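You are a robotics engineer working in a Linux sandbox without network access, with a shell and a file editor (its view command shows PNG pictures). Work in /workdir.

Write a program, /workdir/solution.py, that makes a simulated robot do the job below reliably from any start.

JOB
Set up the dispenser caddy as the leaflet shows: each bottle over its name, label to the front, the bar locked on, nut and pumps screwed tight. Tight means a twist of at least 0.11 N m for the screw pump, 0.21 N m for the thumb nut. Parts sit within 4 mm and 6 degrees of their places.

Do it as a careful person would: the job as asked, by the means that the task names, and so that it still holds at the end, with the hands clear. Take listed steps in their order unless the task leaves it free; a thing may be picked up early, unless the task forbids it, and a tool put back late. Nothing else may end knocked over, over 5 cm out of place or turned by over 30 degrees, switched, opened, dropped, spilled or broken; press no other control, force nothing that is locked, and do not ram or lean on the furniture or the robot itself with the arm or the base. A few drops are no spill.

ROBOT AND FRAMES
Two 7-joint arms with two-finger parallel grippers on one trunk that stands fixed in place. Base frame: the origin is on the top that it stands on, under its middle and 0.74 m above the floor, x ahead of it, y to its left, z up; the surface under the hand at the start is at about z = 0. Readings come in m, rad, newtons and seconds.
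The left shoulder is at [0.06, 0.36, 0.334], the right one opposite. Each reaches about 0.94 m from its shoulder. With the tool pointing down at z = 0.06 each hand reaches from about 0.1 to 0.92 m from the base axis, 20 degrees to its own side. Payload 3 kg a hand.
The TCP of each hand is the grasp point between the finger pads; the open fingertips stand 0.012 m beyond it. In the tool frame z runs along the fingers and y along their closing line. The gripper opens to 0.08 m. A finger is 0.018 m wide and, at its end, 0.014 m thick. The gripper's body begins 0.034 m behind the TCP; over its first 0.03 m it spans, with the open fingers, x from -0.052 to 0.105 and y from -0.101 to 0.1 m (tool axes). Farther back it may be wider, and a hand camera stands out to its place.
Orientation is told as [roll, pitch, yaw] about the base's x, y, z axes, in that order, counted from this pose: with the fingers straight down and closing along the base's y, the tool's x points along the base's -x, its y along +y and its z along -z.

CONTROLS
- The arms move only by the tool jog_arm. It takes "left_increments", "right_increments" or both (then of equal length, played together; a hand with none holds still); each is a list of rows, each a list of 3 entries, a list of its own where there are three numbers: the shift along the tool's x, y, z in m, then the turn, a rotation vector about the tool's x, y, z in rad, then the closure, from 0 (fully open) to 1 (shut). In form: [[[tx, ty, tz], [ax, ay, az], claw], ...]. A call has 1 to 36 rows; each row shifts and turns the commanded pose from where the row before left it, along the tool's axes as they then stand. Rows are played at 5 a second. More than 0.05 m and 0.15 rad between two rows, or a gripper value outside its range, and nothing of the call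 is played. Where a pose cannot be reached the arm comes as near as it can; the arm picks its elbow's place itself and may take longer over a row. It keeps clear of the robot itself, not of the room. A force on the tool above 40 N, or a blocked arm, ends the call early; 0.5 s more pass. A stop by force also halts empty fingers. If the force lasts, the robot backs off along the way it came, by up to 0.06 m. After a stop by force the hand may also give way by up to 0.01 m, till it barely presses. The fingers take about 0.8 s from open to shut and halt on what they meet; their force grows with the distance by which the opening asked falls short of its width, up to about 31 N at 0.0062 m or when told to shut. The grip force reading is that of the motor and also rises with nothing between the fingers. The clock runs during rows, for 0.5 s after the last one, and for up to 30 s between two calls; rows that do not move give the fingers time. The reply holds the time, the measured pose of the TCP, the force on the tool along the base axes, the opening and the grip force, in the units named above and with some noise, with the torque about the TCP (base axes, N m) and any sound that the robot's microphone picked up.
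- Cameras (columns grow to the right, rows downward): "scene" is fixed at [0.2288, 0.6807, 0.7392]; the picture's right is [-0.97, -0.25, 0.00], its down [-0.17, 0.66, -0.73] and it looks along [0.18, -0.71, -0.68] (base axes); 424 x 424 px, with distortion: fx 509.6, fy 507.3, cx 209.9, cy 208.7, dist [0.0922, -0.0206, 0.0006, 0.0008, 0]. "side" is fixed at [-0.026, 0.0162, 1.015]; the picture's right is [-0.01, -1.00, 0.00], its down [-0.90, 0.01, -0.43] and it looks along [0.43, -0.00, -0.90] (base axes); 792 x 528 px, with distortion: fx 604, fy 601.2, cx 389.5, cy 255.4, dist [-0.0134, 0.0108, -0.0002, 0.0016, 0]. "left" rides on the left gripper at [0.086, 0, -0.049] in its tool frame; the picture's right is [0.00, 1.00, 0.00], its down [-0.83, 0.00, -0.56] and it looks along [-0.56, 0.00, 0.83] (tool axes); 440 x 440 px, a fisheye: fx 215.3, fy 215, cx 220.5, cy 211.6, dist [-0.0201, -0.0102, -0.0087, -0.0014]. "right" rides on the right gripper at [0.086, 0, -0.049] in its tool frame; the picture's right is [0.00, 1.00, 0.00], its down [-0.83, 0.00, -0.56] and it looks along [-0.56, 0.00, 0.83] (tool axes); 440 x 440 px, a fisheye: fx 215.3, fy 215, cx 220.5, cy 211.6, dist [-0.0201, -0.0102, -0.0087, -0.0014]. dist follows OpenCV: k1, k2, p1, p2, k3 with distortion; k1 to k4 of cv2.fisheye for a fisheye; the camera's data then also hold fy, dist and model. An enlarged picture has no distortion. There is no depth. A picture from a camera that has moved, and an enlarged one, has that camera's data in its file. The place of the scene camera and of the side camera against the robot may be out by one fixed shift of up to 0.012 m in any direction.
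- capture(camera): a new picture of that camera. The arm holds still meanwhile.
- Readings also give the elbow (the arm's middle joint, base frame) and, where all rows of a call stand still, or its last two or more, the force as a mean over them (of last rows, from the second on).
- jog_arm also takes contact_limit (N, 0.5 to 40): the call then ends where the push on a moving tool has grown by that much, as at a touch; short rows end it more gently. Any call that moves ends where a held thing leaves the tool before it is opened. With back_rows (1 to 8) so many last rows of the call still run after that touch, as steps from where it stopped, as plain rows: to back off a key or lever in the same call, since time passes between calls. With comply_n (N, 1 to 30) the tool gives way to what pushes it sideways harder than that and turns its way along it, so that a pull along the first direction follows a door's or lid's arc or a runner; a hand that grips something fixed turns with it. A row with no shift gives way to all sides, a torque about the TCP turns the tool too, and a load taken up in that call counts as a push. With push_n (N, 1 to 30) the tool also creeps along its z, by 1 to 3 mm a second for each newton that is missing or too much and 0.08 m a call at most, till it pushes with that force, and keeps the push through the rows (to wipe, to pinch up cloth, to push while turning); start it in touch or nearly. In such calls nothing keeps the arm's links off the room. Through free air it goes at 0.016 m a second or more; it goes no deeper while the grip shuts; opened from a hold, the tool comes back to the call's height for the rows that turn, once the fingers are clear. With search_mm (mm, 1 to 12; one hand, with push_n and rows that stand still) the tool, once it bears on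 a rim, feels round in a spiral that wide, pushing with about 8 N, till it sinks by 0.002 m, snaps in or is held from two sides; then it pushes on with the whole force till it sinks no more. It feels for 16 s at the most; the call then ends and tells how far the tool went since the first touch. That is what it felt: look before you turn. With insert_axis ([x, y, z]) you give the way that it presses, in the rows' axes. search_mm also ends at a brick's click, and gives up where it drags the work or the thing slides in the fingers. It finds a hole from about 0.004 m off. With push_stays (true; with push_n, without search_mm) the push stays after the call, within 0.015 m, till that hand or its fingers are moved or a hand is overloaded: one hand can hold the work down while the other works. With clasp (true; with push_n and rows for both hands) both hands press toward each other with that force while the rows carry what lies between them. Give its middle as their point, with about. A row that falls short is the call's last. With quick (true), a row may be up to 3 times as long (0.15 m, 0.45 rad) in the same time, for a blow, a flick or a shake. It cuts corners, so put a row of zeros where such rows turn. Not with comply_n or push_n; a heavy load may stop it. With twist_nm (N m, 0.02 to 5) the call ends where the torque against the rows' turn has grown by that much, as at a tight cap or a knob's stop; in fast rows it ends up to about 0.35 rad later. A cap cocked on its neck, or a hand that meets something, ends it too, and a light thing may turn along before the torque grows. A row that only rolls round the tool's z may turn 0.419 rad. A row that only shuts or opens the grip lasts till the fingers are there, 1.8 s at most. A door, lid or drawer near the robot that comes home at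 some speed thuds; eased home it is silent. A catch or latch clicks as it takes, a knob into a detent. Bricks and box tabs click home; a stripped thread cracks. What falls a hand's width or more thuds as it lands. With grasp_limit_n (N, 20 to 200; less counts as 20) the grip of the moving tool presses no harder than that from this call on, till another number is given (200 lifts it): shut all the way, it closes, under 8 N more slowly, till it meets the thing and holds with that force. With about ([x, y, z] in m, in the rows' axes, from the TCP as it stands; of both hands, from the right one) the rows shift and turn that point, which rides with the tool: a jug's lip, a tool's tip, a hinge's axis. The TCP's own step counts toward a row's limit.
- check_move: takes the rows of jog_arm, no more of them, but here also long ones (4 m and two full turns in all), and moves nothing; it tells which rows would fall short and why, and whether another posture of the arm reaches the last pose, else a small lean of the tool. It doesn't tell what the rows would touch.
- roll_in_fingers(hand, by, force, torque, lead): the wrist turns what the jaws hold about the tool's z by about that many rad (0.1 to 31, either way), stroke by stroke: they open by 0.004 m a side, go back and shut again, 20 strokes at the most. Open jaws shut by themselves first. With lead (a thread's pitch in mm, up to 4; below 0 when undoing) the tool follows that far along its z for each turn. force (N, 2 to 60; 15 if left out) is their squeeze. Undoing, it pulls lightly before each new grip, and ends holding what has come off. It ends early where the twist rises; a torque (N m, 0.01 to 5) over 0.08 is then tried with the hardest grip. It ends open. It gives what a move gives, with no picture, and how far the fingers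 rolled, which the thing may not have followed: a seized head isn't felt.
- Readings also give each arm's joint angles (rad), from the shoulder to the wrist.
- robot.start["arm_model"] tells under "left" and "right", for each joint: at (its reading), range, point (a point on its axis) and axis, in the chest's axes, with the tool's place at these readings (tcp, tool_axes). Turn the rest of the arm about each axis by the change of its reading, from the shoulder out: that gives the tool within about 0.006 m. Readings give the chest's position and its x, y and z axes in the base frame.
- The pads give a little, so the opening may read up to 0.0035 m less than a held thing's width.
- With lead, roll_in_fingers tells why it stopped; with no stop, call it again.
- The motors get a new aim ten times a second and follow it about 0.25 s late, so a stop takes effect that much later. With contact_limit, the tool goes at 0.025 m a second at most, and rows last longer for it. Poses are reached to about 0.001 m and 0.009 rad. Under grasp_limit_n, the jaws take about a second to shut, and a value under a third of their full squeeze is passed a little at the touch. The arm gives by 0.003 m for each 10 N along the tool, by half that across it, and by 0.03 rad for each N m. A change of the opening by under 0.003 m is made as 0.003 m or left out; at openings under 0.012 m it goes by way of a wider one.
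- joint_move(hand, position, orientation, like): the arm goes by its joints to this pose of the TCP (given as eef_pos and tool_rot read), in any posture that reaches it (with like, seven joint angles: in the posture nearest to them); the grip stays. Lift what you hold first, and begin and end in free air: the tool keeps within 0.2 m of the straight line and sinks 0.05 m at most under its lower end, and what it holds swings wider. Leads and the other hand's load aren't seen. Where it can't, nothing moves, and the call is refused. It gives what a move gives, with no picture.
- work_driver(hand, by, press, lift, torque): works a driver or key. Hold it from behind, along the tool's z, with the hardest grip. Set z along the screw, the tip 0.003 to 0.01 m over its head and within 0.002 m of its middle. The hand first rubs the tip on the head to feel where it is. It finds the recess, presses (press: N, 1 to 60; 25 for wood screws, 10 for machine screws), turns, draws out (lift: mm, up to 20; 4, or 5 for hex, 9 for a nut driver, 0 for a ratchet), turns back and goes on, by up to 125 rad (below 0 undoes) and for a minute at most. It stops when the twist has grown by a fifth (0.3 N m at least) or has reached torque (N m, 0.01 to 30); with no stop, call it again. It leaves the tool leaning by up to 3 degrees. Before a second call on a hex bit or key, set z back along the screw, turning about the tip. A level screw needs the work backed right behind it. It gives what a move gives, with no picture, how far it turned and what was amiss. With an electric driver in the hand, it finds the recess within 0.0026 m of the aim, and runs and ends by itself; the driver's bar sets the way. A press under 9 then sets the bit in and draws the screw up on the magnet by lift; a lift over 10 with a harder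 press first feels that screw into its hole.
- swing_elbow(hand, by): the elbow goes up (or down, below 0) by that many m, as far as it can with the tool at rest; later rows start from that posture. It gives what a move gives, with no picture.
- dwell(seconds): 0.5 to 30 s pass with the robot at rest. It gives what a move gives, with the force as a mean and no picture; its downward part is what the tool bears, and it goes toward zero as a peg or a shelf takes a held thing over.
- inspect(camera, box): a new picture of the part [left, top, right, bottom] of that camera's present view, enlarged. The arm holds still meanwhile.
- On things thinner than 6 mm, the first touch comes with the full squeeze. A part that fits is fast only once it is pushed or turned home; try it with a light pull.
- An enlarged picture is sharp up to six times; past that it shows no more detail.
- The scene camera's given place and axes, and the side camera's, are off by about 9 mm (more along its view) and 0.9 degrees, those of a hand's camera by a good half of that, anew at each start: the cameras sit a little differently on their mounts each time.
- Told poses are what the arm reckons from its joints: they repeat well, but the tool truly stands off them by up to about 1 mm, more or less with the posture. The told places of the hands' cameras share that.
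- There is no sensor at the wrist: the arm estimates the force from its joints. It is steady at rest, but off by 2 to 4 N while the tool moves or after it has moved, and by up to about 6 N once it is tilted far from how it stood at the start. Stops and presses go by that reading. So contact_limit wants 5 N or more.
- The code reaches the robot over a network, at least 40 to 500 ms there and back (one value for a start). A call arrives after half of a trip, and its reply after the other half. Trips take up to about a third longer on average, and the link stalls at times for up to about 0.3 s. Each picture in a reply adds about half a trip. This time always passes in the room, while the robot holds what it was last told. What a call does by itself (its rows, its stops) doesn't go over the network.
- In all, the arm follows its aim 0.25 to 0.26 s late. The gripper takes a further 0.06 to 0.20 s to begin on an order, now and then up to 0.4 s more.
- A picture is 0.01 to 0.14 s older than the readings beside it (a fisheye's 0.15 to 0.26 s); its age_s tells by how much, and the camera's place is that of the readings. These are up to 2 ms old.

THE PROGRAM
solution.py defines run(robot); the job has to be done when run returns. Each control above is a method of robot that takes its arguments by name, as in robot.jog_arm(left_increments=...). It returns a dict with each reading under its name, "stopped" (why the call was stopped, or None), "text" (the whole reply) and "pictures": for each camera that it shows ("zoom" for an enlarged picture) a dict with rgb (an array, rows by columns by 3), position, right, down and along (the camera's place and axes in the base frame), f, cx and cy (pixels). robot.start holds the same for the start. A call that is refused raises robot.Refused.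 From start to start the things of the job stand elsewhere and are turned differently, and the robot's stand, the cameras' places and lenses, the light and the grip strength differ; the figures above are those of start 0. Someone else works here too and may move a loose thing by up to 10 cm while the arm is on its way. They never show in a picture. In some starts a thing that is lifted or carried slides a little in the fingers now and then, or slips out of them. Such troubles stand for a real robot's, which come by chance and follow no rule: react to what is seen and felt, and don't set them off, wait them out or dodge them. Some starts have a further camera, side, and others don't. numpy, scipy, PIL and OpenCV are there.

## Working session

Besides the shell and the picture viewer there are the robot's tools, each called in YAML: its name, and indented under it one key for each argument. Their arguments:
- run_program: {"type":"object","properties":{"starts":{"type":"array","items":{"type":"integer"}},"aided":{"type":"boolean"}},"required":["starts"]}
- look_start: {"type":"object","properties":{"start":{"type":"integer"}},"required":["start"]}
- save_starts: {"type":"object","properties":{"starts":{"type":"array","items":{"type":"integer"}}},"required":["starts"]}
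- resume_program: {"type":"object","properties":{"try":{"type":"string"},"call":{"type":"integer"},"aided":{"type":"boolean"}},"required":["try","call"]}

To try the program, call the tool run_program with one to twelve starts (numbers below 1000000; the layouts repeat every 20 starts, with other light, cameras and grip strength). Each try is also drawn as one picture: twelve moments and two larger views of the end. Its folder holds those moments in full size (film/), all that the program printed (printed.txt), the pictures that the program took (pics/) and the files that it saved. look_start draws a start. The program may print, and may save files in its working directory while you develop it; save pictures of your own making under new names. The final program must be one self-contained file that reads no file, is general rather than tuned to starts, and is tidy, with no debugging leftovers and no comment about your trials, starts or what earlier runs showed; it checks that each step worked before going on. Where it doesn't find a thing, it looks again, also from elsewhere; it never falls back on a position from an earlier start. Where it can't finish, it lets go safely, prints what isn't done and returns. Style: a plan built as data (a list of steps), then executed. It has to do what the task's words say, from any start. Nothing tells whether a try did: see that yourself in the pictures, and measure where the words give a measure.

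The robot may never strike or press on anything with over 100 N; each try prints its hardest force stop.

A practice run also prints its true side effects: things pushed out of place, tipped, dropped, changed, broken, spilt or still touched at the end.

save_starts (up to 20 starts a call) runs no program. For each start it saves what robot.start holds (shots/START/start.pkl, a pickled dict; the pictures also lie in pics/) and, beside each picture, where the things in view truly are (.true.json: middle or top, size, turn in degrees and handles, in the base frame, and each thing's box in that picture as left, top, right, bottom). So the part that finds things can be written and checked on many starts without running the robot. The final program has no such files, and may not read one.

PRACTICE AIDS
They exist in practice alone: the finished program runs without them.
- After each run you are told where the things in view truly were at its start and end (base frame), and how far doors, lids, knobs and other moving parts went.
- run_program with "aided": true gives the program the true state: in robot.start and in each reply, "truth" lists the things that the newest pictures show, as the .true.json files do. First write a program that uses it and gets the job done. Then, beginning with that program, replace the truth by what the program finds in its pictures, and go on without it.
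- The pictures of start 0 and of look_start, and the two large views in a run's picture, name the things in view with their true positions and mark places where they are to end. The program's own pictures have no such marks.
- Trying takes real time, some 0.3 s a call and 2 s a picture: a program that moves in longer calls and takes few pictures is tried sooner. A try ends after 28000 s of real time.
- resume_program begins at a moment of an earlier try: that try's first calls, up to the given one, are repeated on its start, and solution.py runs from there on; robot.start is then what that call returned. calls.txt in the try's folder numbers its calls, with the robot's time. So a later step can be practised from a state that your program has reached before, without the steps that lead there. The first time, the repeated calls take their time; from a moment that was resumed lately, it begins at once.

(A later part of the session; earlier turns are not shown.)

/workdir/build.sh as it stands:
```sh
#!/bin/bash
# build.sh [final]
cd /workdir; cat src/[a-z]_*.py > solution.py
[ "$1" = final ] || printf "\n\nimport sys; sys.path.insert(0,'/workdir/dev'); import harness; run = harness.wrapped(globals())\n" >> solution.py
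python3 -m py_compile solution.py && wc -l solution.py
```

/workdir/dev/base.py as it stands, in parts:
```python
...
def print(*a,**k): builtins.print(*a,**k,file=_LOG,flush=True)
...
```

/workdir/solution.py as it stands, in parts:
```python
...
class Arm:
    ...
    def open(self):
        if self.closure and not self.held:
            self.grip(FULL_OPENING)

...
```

```bash
cd /workdir; ./build.sh final && awk 'length>120{print FILENAME": "FNR": "length}' src/*.py; python3 -m pyflakes solution.py 2>&1 | head; python3 - <<'E'
import ast,re,collections
s=open('/workdir/solution.py').read(); t=ast.parse(s)
names=set()
for n in ast.walk(t):
    if isinstance(n,(ast.FunctionDef,ast.ClassDef)): names.add(n.name)
for n in t.body:
    if isinstance(n,ast.Assign):
        for x in ast.walk(n.targets[0]):
            if isinstance(x,ast.Name): names.add(x.id)
    if isinstance(n,(ast.Import,ast.ImportFrom)):
        for a in n.names: names.add(a.asname or a.name)
print([n for n in names if len(re.findall(r'\b'+n+r'\b',s))<2])
E
cat dev/harness.py; ls dev/resume.txt dev/extra.py
```

```text
2278 solution.py
python3.13: No module named pyflakes
['run']
"""dev only: wraps the program's namespace with logging; also replays logs offline"""
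import pickle,time,os,sys,traceback,builtins,numpy as np,cv2
np.set_printoptions(precision=2,suppress=True,linewidth=220)
TN={'caddy':'dispenser caddy','bar':'locking bar','nut':'thumb nut','pump':'screw pump'}
def pack(r):
    r=dict(r); r['pictures']={k:dict(p,rgb=cv2.imencode('.png',np.asarray(p['rgb']))[1]) for k,p in (r.get('pictures') or {}).items()}; return r
def unpack(r):
    r=dict(r); r['pictures']={k:dict(p,rgb=cv2.imdecode(p['rgb'],1)) for k,p in r['pictures'].items()}; return r
def records(path):
    with open(path,'rb') as f:
        while True:
            try: yield pickle.load(f)
            except (EOFError,pickle.UnpicklingError): return
class Stop(BaseException): pass
class Proxy:
    def __init__(s,robot,out,save=True):
        s.r=robot; s.Refused=robot.Refused; s.n=0; s.out=out; s.truth={}; s.t=0
        s.f=open('calls.pkl','wb') if save else None
        s.start=s.note('start',{},robot.start)
    def note(s,name,k,r):
        if s.f: pickle.dump((name,k,pack(r)),s.f); s.f.flush()
        if r.get('truth') and r.get('pictures'):
            for n in {t['name'] for t in r['truth']}:
                new=[t for t in r['truth'] if t['name']==n]
                s.truth[n]=new+([t for t in s.truth.get(n,[]) if all(np.linalg.norm(np.subtract(t['centre'],u['centre']))>.02 for u in new)][:3-len(new)] if n=='screw pump' else [])
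        s.t=r.get('t',s.t)
        return {k:v for k,v in r.items() if k!='truth'}
    def __getattr__(s,name):
        def f(**k):
            s.n+=1
            try: r=getattr(s.r,name)(**k)
            except s.Refused as e:
                s.out('REFUSED',name,e)
                if s.f: pickle.dump((name,k,dict(refused=str(e),pictures={})),s.f)
                raise
            if isinstance(s.r,Replay): s.n=s.r.i
            ex=[x for x in r['text'].split('\n') if x.strip() and not x.startswith(('left_','right_','chest','t:','head pan','truth')) and 'joints allow' not in x and 'every row' not in x and not x.startswith('hardest press') and 'another posture' not in x and not(name=='check_move' and s.n%8)]
            if ex and name not in('capture','inspect'):
                h=k.get('hand') or ('left' if 'left_increments' in k else 'right')
                s.out('   >',name,h[0],r.get(h+'_eef_pos'),r.get(h+'_contact_force'),' | '.join(ex).replace("the force on the tool changed by as much as was asked; the commanded pose now lies on the row's line, as far along as the tool got",'CONTACT')[:230])
            return s.note(name,k,r)
        return f
class Replay:
    class Refused(Exception): pass
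    def __init__(s,path,stop=10**9):
        s.R=list(records(path)); s.i=0; s.start=unpack(s.R[0][2]); s.stop=stop
    def __getattr__(s,name):
        def f(**k):
            while name!='check_move' and s.i+1<len(s.R) and s.R[s.i+1][0]=='check_move': s.i+=1
            if s.i+1>=min(len(s.R),s.stop+1): raise Stop('end of log')
            if s.R[s.i+1][0]!=name:
                if name=='check_move': return dict(text='every row is in reach')
                raise Stop(f'diverged at {s.i+1}: {name} vs {s.R[s.i+1][0]}')
            s.i+=1; r=s.R[s.i][2]
            if 'refused' in r: raise s.Refused(r['refused'])
            return unpack(r)
        return f
def instrument(g,robot,save=True,logfile='log.txt'):
    F=open(logfile,'w') if logfile else sys.stdout; t0=time.time(); P=None
    def out(*a): builtins.print(f'[{P.n if P else 0:4d} {P.t if P else 0:5.0f} {time.time()-t0:4.0f}]',*a,file=F,flush=True)
    P=Proxy(robot,out,save); g['P']=P; g['out']=out
    def pr(*a):
        out('##',*a)
        if isinstance(a[-1],Exception) and not isinstance(a[-1],g['Trouble']): out('BUG',traceback.format_exc())
        if save and not str(a[0]).startswith('done'): builtins.print(P.n,*a)
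    g['print']=pr
    def err(item,pose=None):
        pose=item.pose if pose is None else pose
        if pose is None: return 'None'
        m=g['apply'](pose,(item.shape.low+item.shape.high)/2); T=P.truth.get(TN.get(item.name,item.name)); tilt=np.degrees(g['tilt_of'](pose)); yaw=np.degrees(g['heading'](pose[:3,0]))
        s=f'{(pose[:3,3]*1e3).round(1)} y{yaw:.0f} t{tilt:.1f}'
        if T:
            t=min(T,key=lambda t:np.linalg.norm(t['centre']-m)); s+=f' err{((m-t["centre"])*1e3).round(1)} dy{(yaw-t["yaw"]+180)%360-180:.0f} T{t["tilt"]}'
        return s
    g['err']=err; last={}
    def wrap(owner,name,after=None,before=None):
        fn=owner[name] if isinstance(owner,dict) else getattr(owner,name)
        def w(*a,**k):
            if before: before(*a,**k)
            r=fn(*a,**k)
            if after: after(r,*a,**k)
            return r
        if isinstance(owner,dict): owner[name]=w
        else: setattr(owner,name,w)
    g['hook']=wrap; J=g['Job']; fs=lambda f:f's{f.support:.1f} m{f.match:.2f} o{f.outline:.2f}'
    wrap(J,'__init__',lambda r,j,*a:g.update(JOB=j))
    E=g['Evidence']; wrap(E,'follow',lambda r,*a:last.update(fit=r))
    wrap(g,'locate',lambda r,item,gs,views,sc:out(f' locate {item.name} v{len(views)}',fs(r),f'sc{r.score*1e4:.0f}',err(item,r.pose) if r.pose is not None else None))
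    wrap(J,'confirm',lambda r,j,item,*a:(not r or not last['fit'].present) and out(' confirm',item.name,r,fs(last['fit']),err(item)))
    fn=J.refit
    def refit(j,item,*a,**k):
        p0=item.pose
        try: fn(j,item,*a,**k)
        finally: f=last['fit']; st=g['step_between'](p0,f.pose,p0[:3,3]); out(' refit',item.name,fs(f),'d',(st[:3]*1e3).round(1),np.degrees(st[3:]).round(1),err(item,f.pose))
    J.refit=refit
    wrap(g,'calibrate',lambda r,m,item,*a:out('calibrate',round(r*1e3,2),(m.error[:3,3]*1e3).round(1),(g['rotation_vector'](m.error[:3,:3])*1e3).round(1),err(item)))
    pat=[]
    wrap(g,'lettering',lambda r,*a:pat.append(None if r is None else round(float(r)*1e3,1)))
    wrap(g,'read_label',lambda r,b,*a:(out(' label',r,pat,err(b)),pat.clear()))
    def gr(grasp): return f'spot{(grasp[:3,3]*1e3).round(1)} z{grasp[:3,2].round(2)} x{grasp[:3,0].round(2)}'
    wrap(J,'plan_pick',lambda r,j,part,*a:out('NO PICK',part.name) if not r else out('PICK',part.name,r[0].side,gr(r[1]),'out',(r[2][-1]*1e3).round()))
    wrap(g['Arm'],'draw',lambda r,arm,hand,sh:out('DRAW',arm.side,hand[:3,3].round(3),hand[:3,2].round(2),(sh*1e3).round()))
    wrap(J,'set_down',lambda r,j,arm,pl:out('SET',arm.held.name,r,'z',round((arm.held.pose[2,3]-pl.pose[2,3])*1e3,1),'on',pl.anchor.name if pl.anchor else ('table',pl.pose[:3,3].round(2),pl.pose[2,2].round(1))))
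    wrap(J,'plan_stroke',lambda r,j,part,*a:out('TURN',part.name,r[0].side,round(r[2],2),round(float(part.goals[0].turned),2)))
    def snap(r,j,*a):
        if save: pickle.dump(dict(poses=[i.pose for i in j.all],rest=j.rest.pose,fitted=[(j.all.index(p),o) for p,o in j.fitted.items()],threads=[(p.turned,p.first_yaw) for p in [j.nut.goals[0],*j.necks.values()]],cams=[(a.camera.error,a.camera.table) for a in j.arms],table=(j.scene.left,j.scene.right,j.scene.back)),open(f'state_{P.n}.pkl','wb'))
    wrap(J,'__init__',lambda r,j,*a:setattr(j,'all',list(j.items)))
    wrap(J,'examine',snap); wrap(J,'fit_in',snap); wrap(J,'get_bearings',snap)
    wrap(g['Scene'],'find_sides',lambda r,s,*a:out('table',round(s.left,3),round(s.right,3),round(s.back,3)))
    return P
def restore(g,S):
    J=g['Job']; init=J.__init__
    def new(j,robot):
        init(j,robot); j.rest.pose=S['rest']; [(setattr(p,'turned',t[0]),setattr(p,'first_yaw',t[1])) for p,t in zip([j.nut.goals[0],*j.necks.values()],S['threads'] if isinstance(S.get('threads'),list) else [])]; j.scene.left,j.scene.right,j.scene.back=S['table']
        for i,p in zip(j.all,S['poses']): i.pose=p
        for a,(e,t) in zip(j.arms,S['cams']): a.camera.error,a.camera.table=e,t
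        for i,o in S['fitted']: j.fit_in(j.all[i],o)
        P=g['PLAN']; P[0].action=lambda j:os.path.exists('/workdir/dev/extra.py') and exec(open('/workdir/dev/extra.py').read(),dict(g,j=j)); names=list(g['POCKETS'])
        P[1].names=[(n,) for n in names if j.bottles[n] not in j.fitted]; P[2].names=[()]*(j.bar not in j.fitted); P[3].names=[()]*(j.nut not in j.fitted)
        P[4].names=[(n,) for n in names if not any(p.name=='pump' and abs(o[0,3]-g['POCKETS'][n])<.01 for p,o in j.fitted.items())]
        P[:]=[s for s in P if s.names][:S.get('steps',9)]
    J.__init__=new
def wrapped(g):
    run=g['run']
    def go(robot):
        resumed=robot.start['t']>1
        if resumed:
            folder,n,*steps=open('/workdir/dev/resume.txt').read().split(); folder='/workdir/runs/'+folder; start={}
            for i,(_,_,r) in zip(range(int(n)+1),records(folder+'/calls.pkl')): start.update({k:v for k,v in r.items() if k not in('pictures','refused')})
            robot.start={**start,**robot.start}
        P=instrument(g,robot)
        if resumed: restore(g,dict(pickle.load(open(f'{folder}/state_{n}.pkl','rb')),steps=int(steps[0])+1 if steps else 9))
        try: run(P)
        except Exception: g['out'](traceback.format_exc()); builtins.print(traceback.format_exc()[-600:])
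        g['out']('END')
    return go
dev/resume.txtls: cannot access 'dev/extra.py': No such file or directory
```

```bash
cd /workdir && for r in 80 84 87 100; do echo "== $r"; grep -n -i -B6 -A3 "trouble" runs/049_start$r/log.txt | grep -v check_move | cut -c1-190 | head -${N:-46}; done | head -120
```

```text
== 80
72-[ 370   719 1283]  locate bar v2 s0.6 m0.90 o0.84 sc78 [433.   68.4  98. ] y-83 t0.0 err[1.  1.4 0. ] dy0 T0
73-[ 370   719 1283] ## done: lay the bar over the necks and the stud
74-[ 381   736 1306]  locate nut v2 s0.8 m0.83 o0.63 sc12 [ 254.9 -115.2    0. ] y0 t0.0 err[ 1.9  0.8 -0.5] dy94 T0
75-[ 384   736 1321] PICK nut left spot[ 0.6 -0.3 16.9] z[-0.22  0.13 -0.97] x[ 0.84 -0.48 -0.26] out [ 0.  0. 30.]
76-[ 391   760 1328]  refit nut s0.9 m0.89 o0.64 d [0.3 0.1 0. ] [0. 0. 0.] [ 255.1 -115.1    0. ] y90 t0.0 err[ 2.1  0.9 -0.5] dy-176 T0
77-[ 399   773 1342]    > jog_arm l [0.2552, -0.1145, 0.0799] [0.4, 1.9, -2.2] stopped in row 2 (left hand): the held thing left the tool; the commanded pose is now the measured one
78:[ 399   776 1342] ## trouble: the nut has slipped
79-[ 421   814 1423]  locate nut v4 s0.5 m0.63 o0.77 sc8 [ 328.7 -155.1   21. ] y45 t180.0 err[-2.3  0.9 -0.5] dy-176 T180
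80-[ 431   854 1453]  confirm pump False s-0.1 m0.42 o0.37 [ 402.6 -170.7   14.5] y20 t90.0 err[-1.2 -0.6 -9.8] dy1 T90
81-[ 431   854 1471]  locate pump v2 s0.4 m0.69 o0.74 sc8 [ 403.3 -169.7   25.1] y18 t90.3 err[-0.1  0.3  0.5] dy-1 T90
82-[ 431   854 1477]  locate nut v2 s0.7 m0.76 o0.56 sc11 [ 331.5 -155.5   21. ] y49 t180.0 err[ 0.5  0.5 -0.5] dy-172 T180
83-[ 436   890 1524] PICK nut left spot[ 2.4 -4.1 -0.7] z[-0.25  0.43  0.87] x[ 0.43 -0.75  0.5 ] out [ 0.  0. 40.]
84-[ 445   905 1535]  refit nut s0.8 m0.82 o0.56 d [ 0.9 -0.2  0. ] [0. 0. 0.] [ 332.4 -155.7   21. ] y49 t180.0 err[ 1.4  0.3 -0.5] dy-172 T180
85-[ 451   916 1544]    > jog_arm l [0.3309, -0.1504, 0.0607] [0.6, 2.0, -1.9] stopped in row 8 (left hand): the held thing left the tool; the commanded pose is now the measured one
86:[ 451   919 1544] ## trouble: the nut has slipped
87-[ 475   962 1601]  locate nut v4 s0.5 m0.66 o0.78 sc9 [ 301.6 -167.    21. ] y45 t180.0 err[-2.4  1.  -0.5] dy-168 T180
88-[ 487   998 1630]  locate nut v2 s0.7 m0.77 o0.54 sc12 [ 303.9 -168.6   21. ] y48 t180.0 err[-0.1 -0.6 -0.5] dy-165 T180
--
95-[ 498  1033 1714] PICK nut right spot[-0.  -3.5  4. ] z[0.   0.71 0.71] x[ 0.    0.71 -0.71] out [ 0.  0. 40.]
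96-[ 507  1063 1722]  refit nut s0.8 m0.82 o0.49 d [ 0.4 -0.1  0. ] [0. 0. 0.] [ 304.3 -168.7   21. ] y48 t180.0 err[ 0.3 -0.7 -0.5] dy-165 T180
97-[ 515  1078 1739]    > joint_move r [0.2628, -0.1817, 0.0472] [0.2, -0.8, -2.1] stopped (right hand): the held thing left the tool; the commanded pose is now the measured one
98:[ 515  1081 1739] ## trouble: the nut has slipped
99-[ 538  1122 1786]  locate nut v4 s0.5 m0.65 o0.71 sc7 [ 130.4 -252.2   21. ] y45 t180.0 err[-1.6 -0.2 -0.5] dy-180 T180
100-[ 549  1157 1819]  locate nut v2 s0.5 m0.63 o0.58 sc6 [ 133.7 -252.3   21. ] y47 t180.0 err[ 1.7 -0.3 -0.5] dy-178 T180
101-[ 549  1157 1855] NO PICK nut
--
239-[1167  2403 3172] SET pump True z -2.4 on ('table', array([ 0.25, -0.13,  0.03]), np.float64(0.0))
240-[1182  2428 3201]  locate pump v2 s0.6 m0.70 o0.64 sc20 [ 243.7 -131.8   14.5] y83 t90.0 err[-0.6  0.5  0.1] dy1 T90
241-[1185  2428 3215] PICK pump right spot[ 7.6  3.2 20.7] z[-0.8  -0.34 -0.5 ] x[ 0.46  0.2  -0.87] out [ 0.  0. 40.]
242-[1191  2453 3219]  refit pump s0.8 m0.81 o0.77 d [ 0.3 -1.5  0. ] [ 0.   0.  -0.2] [ 243.9 -133.3   14.5] y82 t90.0 err[-0.3 -0.9  0.1] dy0 T90
243-[1203  2476 3243]  refit pump s-0.4 m0.54 o0.74 d [ 1.2 -0.3  0.7] [ 0.  -0.1  0.3] [ 446.1 -309.   197.8] y-114 t0.1 err[1.1 0.5 1.3] dy1 T1
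244-[1203  2476 3244]  refit pump stand s0.6 m0.73 o0.70 d [-13.8  41.3   0. ] [ 0.   0.  -0.5] [ 424.2 -203.     0. ] y95 t0.0 err[ 1.2 -1.   0. ] dy-180 T0
245:[1203  2476 3244] ## trouble: the pump stand is not where it was
246-[1226  2525 3309]  refit pump s-0.5 m0.52 o0.76 d [-0.8 -0.2 -0.7] [-0.1 -0.1  0.3] [ 421.1 -200.8  196.6] y-55 t0.3 err[-0.1  1.1  0.2] dy1 T1
247-[1226  2525 3310]  refit pump stand s0.7 m0.80 o0.70 d [0.9 1.4 0. ] [0.  0.  0.1] [ 422.3 -199.6    0. ] y95 t0.0 err[-0.7  2.4  0. ] dy-180 T0
248-[1230  2530 3317]  refit pump s-0.5 m0.52 o0.76 d [0.2 0.2 0.3] [-0.  -0.   0.2] [ 422.3 -199.8  180. ] y-54 t0.3 err[0.3 1.1 0.5] dy2 T0
== 84
70-[ 356   640 1226]  refit caddy s0.6 m0.80 o0.84 d [-0.4  0.4  0. ] [0.  0.  0.3] [326.2  63.    0. ] y-77 t0.0 err[-0.8 -1.   1. ] dy-0 T0
71-[ 360   648 1237]  refit bar s0.8 m0.90 o0.88 d [0.4 0.1 0.2] [-0.1  0.  -0.1] [327.3  60.4 129.8] y-77 t0.1 err[-0.7  1.4 -0.2] dy-0 T1
72-[ 364   653 1250]    > jog_arm r [0.3287, 0.0522, 0.1193] [-0.5, 0.6, 1.0] stopped in row 23 (right hand): CONTACT
73-[ 368   662 1257]  refit bar s0.1 m0.32 o0.76 d [ 0.2 -1.  -0.2] [-4.6 -1.  -0. ] [327.2  59.  129.6] y-77 t5.1 err[ 0.1  0.2 -0.4] dy-0 T5
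74-[ 372   667 1271]    > jog_arm r [0.3302, 0.0516, 0.1196] [-1.8, 1.2, -0.6] stopped in row 25 (right hand): CONTACT
75-[ 376   676 1280]  refit bar s-0.7 m0.01 o0.64 d [ 0.1 -0.3  0.2] [-5.4 -1.2 -0. ] [330.   58.9 130.3] y-77 t5.2 err[-0.1  0.2  1.3] dy-0 T5
76:[ 376   676 1280] ## trouble: the bar is not where it was
77-[ 401   733 1362] SET bar True z -3.6 on ('table', array([ 0.38, -0.46,  0.04]), np.float64(0.9))
78-[ 417   762 1405]  locate bar v2 s0.9 m0.91 o0.79 sc153 [ 377.4 -455.9    0. ] y179 t0.0 err[2.4 2.1 0. ] dy-1 T0
79-[ 427   786 1437]  locate bar v2 s0.9 m0.90 o0.67 sc140 [ 375.8 -458.1    0. ] y179 t0.0 err[ 0.8 -0.1  0. ] dy-1 T0
== 87
71-[ 340   612 1179] SET bar True z -3.6 on ('table', array([0.37, 0.45, 0.03]), np.float64(1.0))
72-[ 355   633 1205]  locate bar v2 s0.9 m0.91 o0.85 sc110 [368.1 451.1   0. ] y46 t0.0 err[0.1 0.1 0. ] dy1 T0
73-[ 365   652 1221]  locate bar v2 s0.9 m0.90 o0.84 sc114 [367.7 450.9   0. ] y46 t0.0 err[-0.3 -0.1  0. ] dy1 T0
74-[ 368   652 1225] PICK bar left spot[ 6.   0.  13.5] z[ 0.  0. -1.] x[-1.  0.  0.] out [ 0.  0. 30.]
75-[ 374   667 1234]  refit bar s0.9 m0.95 o0.88 d [ 0.1 -0.6  0. ] [ 0.   0.  -0.3] [367.8 450.4   0. ] y45 t0.0 err[-0.2 -0.6  0. ] dy0 T0
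76-[ 382   680 1247]    > jog_arm l [0.3718, 0.4544, 0.1113] [-0.2, 0.0, 0.0] stopped in row 4 (left hand): the held thing left the tool; the commanded pose is now the measured one
77:[ 382   682 1247] ## trouble: the bar has slipped
78-[ 404   715 1287]  locate bar v4 s0.8 m0.87 o0.88 sc95 [365.  452.7   0. ] y44 t0.0 err[-2.   0.7 -0. ] dy-0 T0
79-[ 416   743 1312]  locate bar v2 s0.9 m0.91 o0.83 sc116 [367.3 452.5   0. ] y44 t0.0 err[ 0.3  0.5 -0. ] dy0 T0
80-[ 419   743 1317] PICK bar left spot[ 6.   0.  13.5] z[ 0.  0. -1.] x[-1.  0.  0.] out [ 0.  0. 30.]
81-[ 425   758 1325]  refit bar s0.9 m0.95 o0.89 d [ 0.  -0.7  0. ] [ 0.   0.  -0.3] [367.3 451.9   0. ] y44 t0.0 err[ 0.3 -0.1 -0. ] dy0 T0
82-[ 435   775 1341]    > joint_move l [0.3306, 0.004, 0.1633] [0.1, 0.0, -0.4] stopped (left hand): the held thing left the tool; the commanded pose is now the measured one
83:[ 435   777 1341] ## trouble: the bar has slipped
84-[ 454   804 1381]  locate bar v4 s0.8 m0.83 o0.86 sc133 [401.3  35.7   0. ] y-87 t0.0 err[-1.7  0.7  0. ] dy-0 T180
85-[ 465   831 1405]  locate bar v2 s0.9 m0.94 o0.81 sc135 [404.7  35.6   0. ] y-87 t0.0 err[1.7 0.6 0. ] dy-0 T180
86-[ 465   831 1406] NO PICK bar
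--
225-[1084  1966 2695]  locate pump v2 s0.7 m0.81 o0.63 sc21 [ 266.1 -356.1   94. ] y-93 t0.0 err[ 1.4  1.3 -0.5] dy-3 T0
226-[1087  1966 2700] PICK pump right spot[ 0.   6.7 22.7] z[-0.   -0.71 -0.71] x[-0.   -0.71  0.71] out [  0.   0. 108.]
227-[1093  1982 2707]  refit pump s0.9 m0.93 o0.64 d [-0.4 -0.6  0. ] [0.  0.  1.5] [ 265.7 -356.7   94. ] y-91 t0.0 err[ 1.1  0.4 -0.5] dy-1 T0
228-[1105  2003 2728]  refit pump s0.5 m0.91 o0.68 d [ 0.4 -0.2 -0.6] [ 0.1 -0.8  4.3] [336.2 -29.4 221.1] y-75 t0.9 err[ 4.1  1.5 -0.5] dy1 T4
229-[1105  2003 2729]  refit caddy s0.7 m0.81 o0.80 d [ 0.3 -0.2  0. ] [ 0.   0.  -0.5] [340.2 -54.8   0. ] y-83 t0.0 err[ 0.2  0.2 15.5] dy0 T0
230-[1106  2003 2734]    > jog_arm r [0.3447, -0.0279, 0.2208] [1.9, 2.7, -0.8] stopped in row 10 (right hand): CONTACT
231:[1106  2007 2734] ## trouble: the right arm was stopped: stopped in row 10 (right hand): the force on the tool changed by as much as was asked; the commanded pose now lies on the row's l
232-[1131  2047 2788]  refit pump s0.5 m0.89 o0.68 d [0.4 0.5 0.1] [-0.   0.1  0.3] [337.5 -29.2 222. ] y-80 t0.2 err[ 5.9  1.2 -0.4] dy0 T6
233-[1131  2047 2788]  refit caddy s0.7 m0.81 o0.81 d [-0.2  0.2  0. ] [ 0.  0. -0.] [340.  -54.5   0. ] y-83 t0.0 err[-0.   0.5 15.5] dy0 T0
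234-[1132  2047 2793]    > jog_arm r [0.3437, -0.029, 0.2048] [0.5, 2.7, -1.1] stopped in row 12 (right hand): CONTACT
235:[1132  2052 2793] ## trouble: the right arm was stopped: stopped in row 12 (right hand): the force on the tool changed by as much as was asked; the commanded pose now lies on the row's l
236-[1155  2090 2846]  refit pump s0.4 m0.88 o0.66 d [ 0.4 -0.1  0. ] [-0.1  1.1  1. ] [337.  -29.5 221.8] y-79 t1.1 err[ 7.1  1.8 -1.5] dy1 T9
237-[1155  2090 2847]  refit caddy s0.7 m0.81 o0.80 d [-0.1 -0.2  0. ] [0. 0. 0.] [339.9 -54.7   0. ] y-83 t0.0 err[-0.1  0.3 15.5] dy0 T0
238-[1156  2090 2851]    > jog_arm r [0.3428, -0.029, 0.2047] [0.4, 2.9, -1.7] stopped in row 12 (right hand): CONTACT
239:[1156  2095 2851] ## trouble: the right arm was stopped: stopped in row 12 (right hand): the force on the tool changed by as much as was asked; the commanded pose now lies on the row's l
240-[1179  2133 2901]  refit pump s0.4 m0.90 o0.61 d [-0.3 -0.  -0. ] [-0.   0.   2.6] [336.6 -29.8 221.8] y-78 t0.1 err[ 9.1  1.3 -1.7] dy0 T10
241-[1179  2133 2902]  refit caddy s0.7 m0.80 o0.80 d [0.1 0.1 0. ] [ 0.   0.  -0.1] [340.  -54.6   0. ] y-83 t0.0 err[-0.   0.4 15.5] dy0 T0
242-[1180  2133 2905]    > jog_arm r [0.3425, -0.029, 0.2044] [0.6, 1.9, -0.8] stopped in row 12 (right hand): CONTACT
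243:[1180  2138 2905] ## trouble: the right arm was stopped: stopped in row 12 (right hand): the force on the tool changed by as much as was asked; the commanded pose now lies on the row's l
244-[1203  2175 2954]  refit pump s0.4 m0.88 o0.64 d [-1.8 -0.  -1.7] [ 0.  -0.3  3.6] [335.7 -28.9 220.4] y-77 t0.3 err[ 7.3  1.1 -0.1] dy0 T8
245-[1203  2175 2955]  refit caddy s0.7 m0.81 o0.80 d [-0.1  0.   0. ] [ 0.  0. -0.] [339.9 -54.6   0. ] y-83 t0.0 err[-0.1  0.4 15.5] dy0 T0
246-[1204  2175 2959]    > jog_arm r [0.3447, -0.0297, 0.207] [-0.1, 2.4, -1.7] stopped in row 12 (right hand): CONTACT
247:[1204  2179 2959] ## trouble: the right arm was stopped: stopped in row 12 (right hand): the force on the tool changed by as much as was asked; the commanded pose now lies on the row's l
248-[1227  2214 3002]  refit pump s0.4 m0.90 o0.64 d [ 0.3 -0.  -0.1] [0.  0.1 0.2] [337.2 -28.9 222.3] y-80 t0.1 err[ 7.7  0.6 -0.2] dy1 T8
249-[1227  2214 3003]  refit caddy s0.7 m0.82 o0.80 d [ 0. -0.  0.] [0. 0. 0.] [340.  -54.6   0. ] y-83 t0.0 err[-0.   0.4 15.5] dy0 T0
250-[1228  2214 3006]    > jog_arm r [0.3445, -0.0293, 0.2069] [1.4, 3.5, -1.8] stopped in row 12 (right hand): CONTACT
251:[1228  2219 3006] ## trouble: the right arm was stopped: stopped in row 12 (right hand): the force on the tool changed by as much as was asked; the commanded pose now lies on the row's l
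252-[1232  2226 3015]    > joint_move r [0.3741, -0.3405, 0.5456] [0.2, 0.4, 0.5] heard: thud | stopped (right hand): the held thing left the tool; the commanded pose is now the measured one
253:[1232  2227 3015] ## trouble: the pump has slipped
== 100
55-[ 314   492 1149]  refit conditioner bottle s0.1 m0.90 o0.75 d [ 1.  -0.6 -5.5] [-0.1  0.4  0. ] [429.7  96.6 131.9] y-83 t0.4 err[ 1.  -0.2 -1.1] dy0 T0
56-[ 314   492 1150]  refit caddy s0.6 m0.76 o0.83 d [-0.   0.1  0. ] [0.  0.  0.1] [431.6  71.4  -0. ] y-82 t0.0 err[-0.4  0.4  1. ] dy1 T0
57-[ 318   499 1157]  refit conditioner bottle s0.3 m0.89 o0.81 d [-0.2 -0.2  0.2] [-0.  -0.1 -0.4] [427.2  97.3  34.6] y-83 t0.3 err[ 0.4  0.5 -0.4] dy-0 T0
58-[ 318   499 1157]  refit caddy s0.3 m0.65 o0.81 d [0.3 0.1 0. ] [ 0.   0.  -0.1] [431.9  71.5  -0. ] y-83 t0.0 err[-0.1  0.5  1. ] dy0 T0
59-[ 322   510 1171] SET conditioner bottle True z -0.4 on caddy
60-[ 327   516 1181]    > joint_move r [0.362, 0.0364, 0.2714] [0.8, 1.0, 0.3] heard: thud | stopped (right hand): the held thing left the tool; the commanded pose is now the measured one
61:[ 327   518 1181] ## trouble: the right arm was stopped: stopped (right hand): the held thing left the tool; the commanded pose is now the measured one
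62-[ 346   543 1206]  confirm conditioner bottle False s-0.5 m0.21 o0.41 [429.   97.4   7.6] y-82 t0.1 err[-1.1 71.4 17.6] dy-2 T101
63-[ 346   543 1223]  locate conditioner bottle v4 s0.9 m0.91 o0.86 sc126 [374.9  14.1  57.8] y15 t101.7 err[-1.1 -2.4  0.5] dy95 T101
64-[ 358   574 1245]  locate body wash bottle v2 s0.5 m0.89 o0.71 sc39 [420.  257.4  -0. ] y-23 t0.0 err[ 1.  -0.6 -0. ] dy91 T0
65-[ 358   574 1245]  label True [None, None, 1.0, None, None, 0.5, None, 32.6] [420.  257.4  -0. ] y-113 t0.0 err[ 1.  -0.6 -0. ] dy1 T0
66-[ 361   574 1250] PICK body wash bottle left spot[ 0.   0.  94.5] z[ 0.  0. -1.] x[-0. -1.  0.] out [ 0.  0. 30.]
67-[ 367   584 1256]  refit body wash bottle s0.8 m0.90 o0.75 d [-0.2  0.4  0. ] [ 0.  0. -1.] [419.8 257.9  -0. ] y-114 t0.0 err[ 0.8 -0.1 -0. ] dy0 T0
68-[ 380   603 1277]  refit body wash bottle s-0.0 m0.89 o0.68 d [-0.2 -0.3 -0.3] [0.1 0.1 0. ] [438.2  28.3 138.2] y-82 t0.4 err[ 0.2 -0.2  0.2] dy-0 T1
69-[ 380   603 1277]  refit caddy s0.6 m0.77 o0.81 d [-0.9 -0.4  0. ] [0.  0.  0.1] [431.6  70.6  -0. ] y-82 t0.0 err[-0.4 -0.4  1. ] dy1 T0
70-[ 381   603 1283]    > jog_arm l [0.4382, 0.0258, 0.1669] [0.9, 1.3, 2.2] stopped in row 18 (left hand): CONTACT
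71:[ 381   608 1283] ## trouble: the left arm was stopped: stopped in row 18 (left hand): the force on the tool changed by as much as was asked; the commanded pose now lies on the row's line
72-[ 405   647 1342]  refit body wash bottle s-0.0 m0.89 o0.74 d [-0.7 -0.5 -3.6] [-0.3  0.6 -0. ] [436.4  26.9 134.3] y-82 t0.7 err[0.1 0.2 0.3] dy-0 T0
73-[ 405   647 1342]  refit caddy s0.6 m0.78 o0.81 d [-0.3 -0.   0. ] [0. 0. 0.] [431.3  70.6  -0. ] y-82 t0.0 err[-0.7 -0.4  1. ] dy1 T0
74-[ 406   647 1347]    > jog_arm l [0.4365, 0.0263, 0.1712] [-0.2, 0.1, 3.7] stopped in row 17 (left hand): CONTACT
75:[ 406   652 1347] ## trouble: the left arm was stopped: stopped in row 17 (left hand): the force on the tool changed by as much as was asked; the commanded pose now lies on the row's line
76-[ 408   654 1355]    > jog_arm l [0.4368, 0.0265, 0.2451] [-0.6, 1.0, 1.4] stopped in row 16 (left hand): the held thing left the tool; the commanded pose is now the measured one
77:[ 408   657 1355] ## trouble: the body wash bottle has slipped
78-[ 426   681 1420]  locate body wash bottle v4 s0.6 m0.84 o0.48 sc41 [548.2 139.2  23. ] y-53 t90.0 err[-21.4  -0.7 -36. ] dy20 T31
```

```bash
cd /workdir && ./build.sh && tail -3 solution.py
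```

```text
2281 solution.py


import sys; sys.path.insert(0,'/workdir/dev'); import harness; run = harness.wrapped(globals())
```

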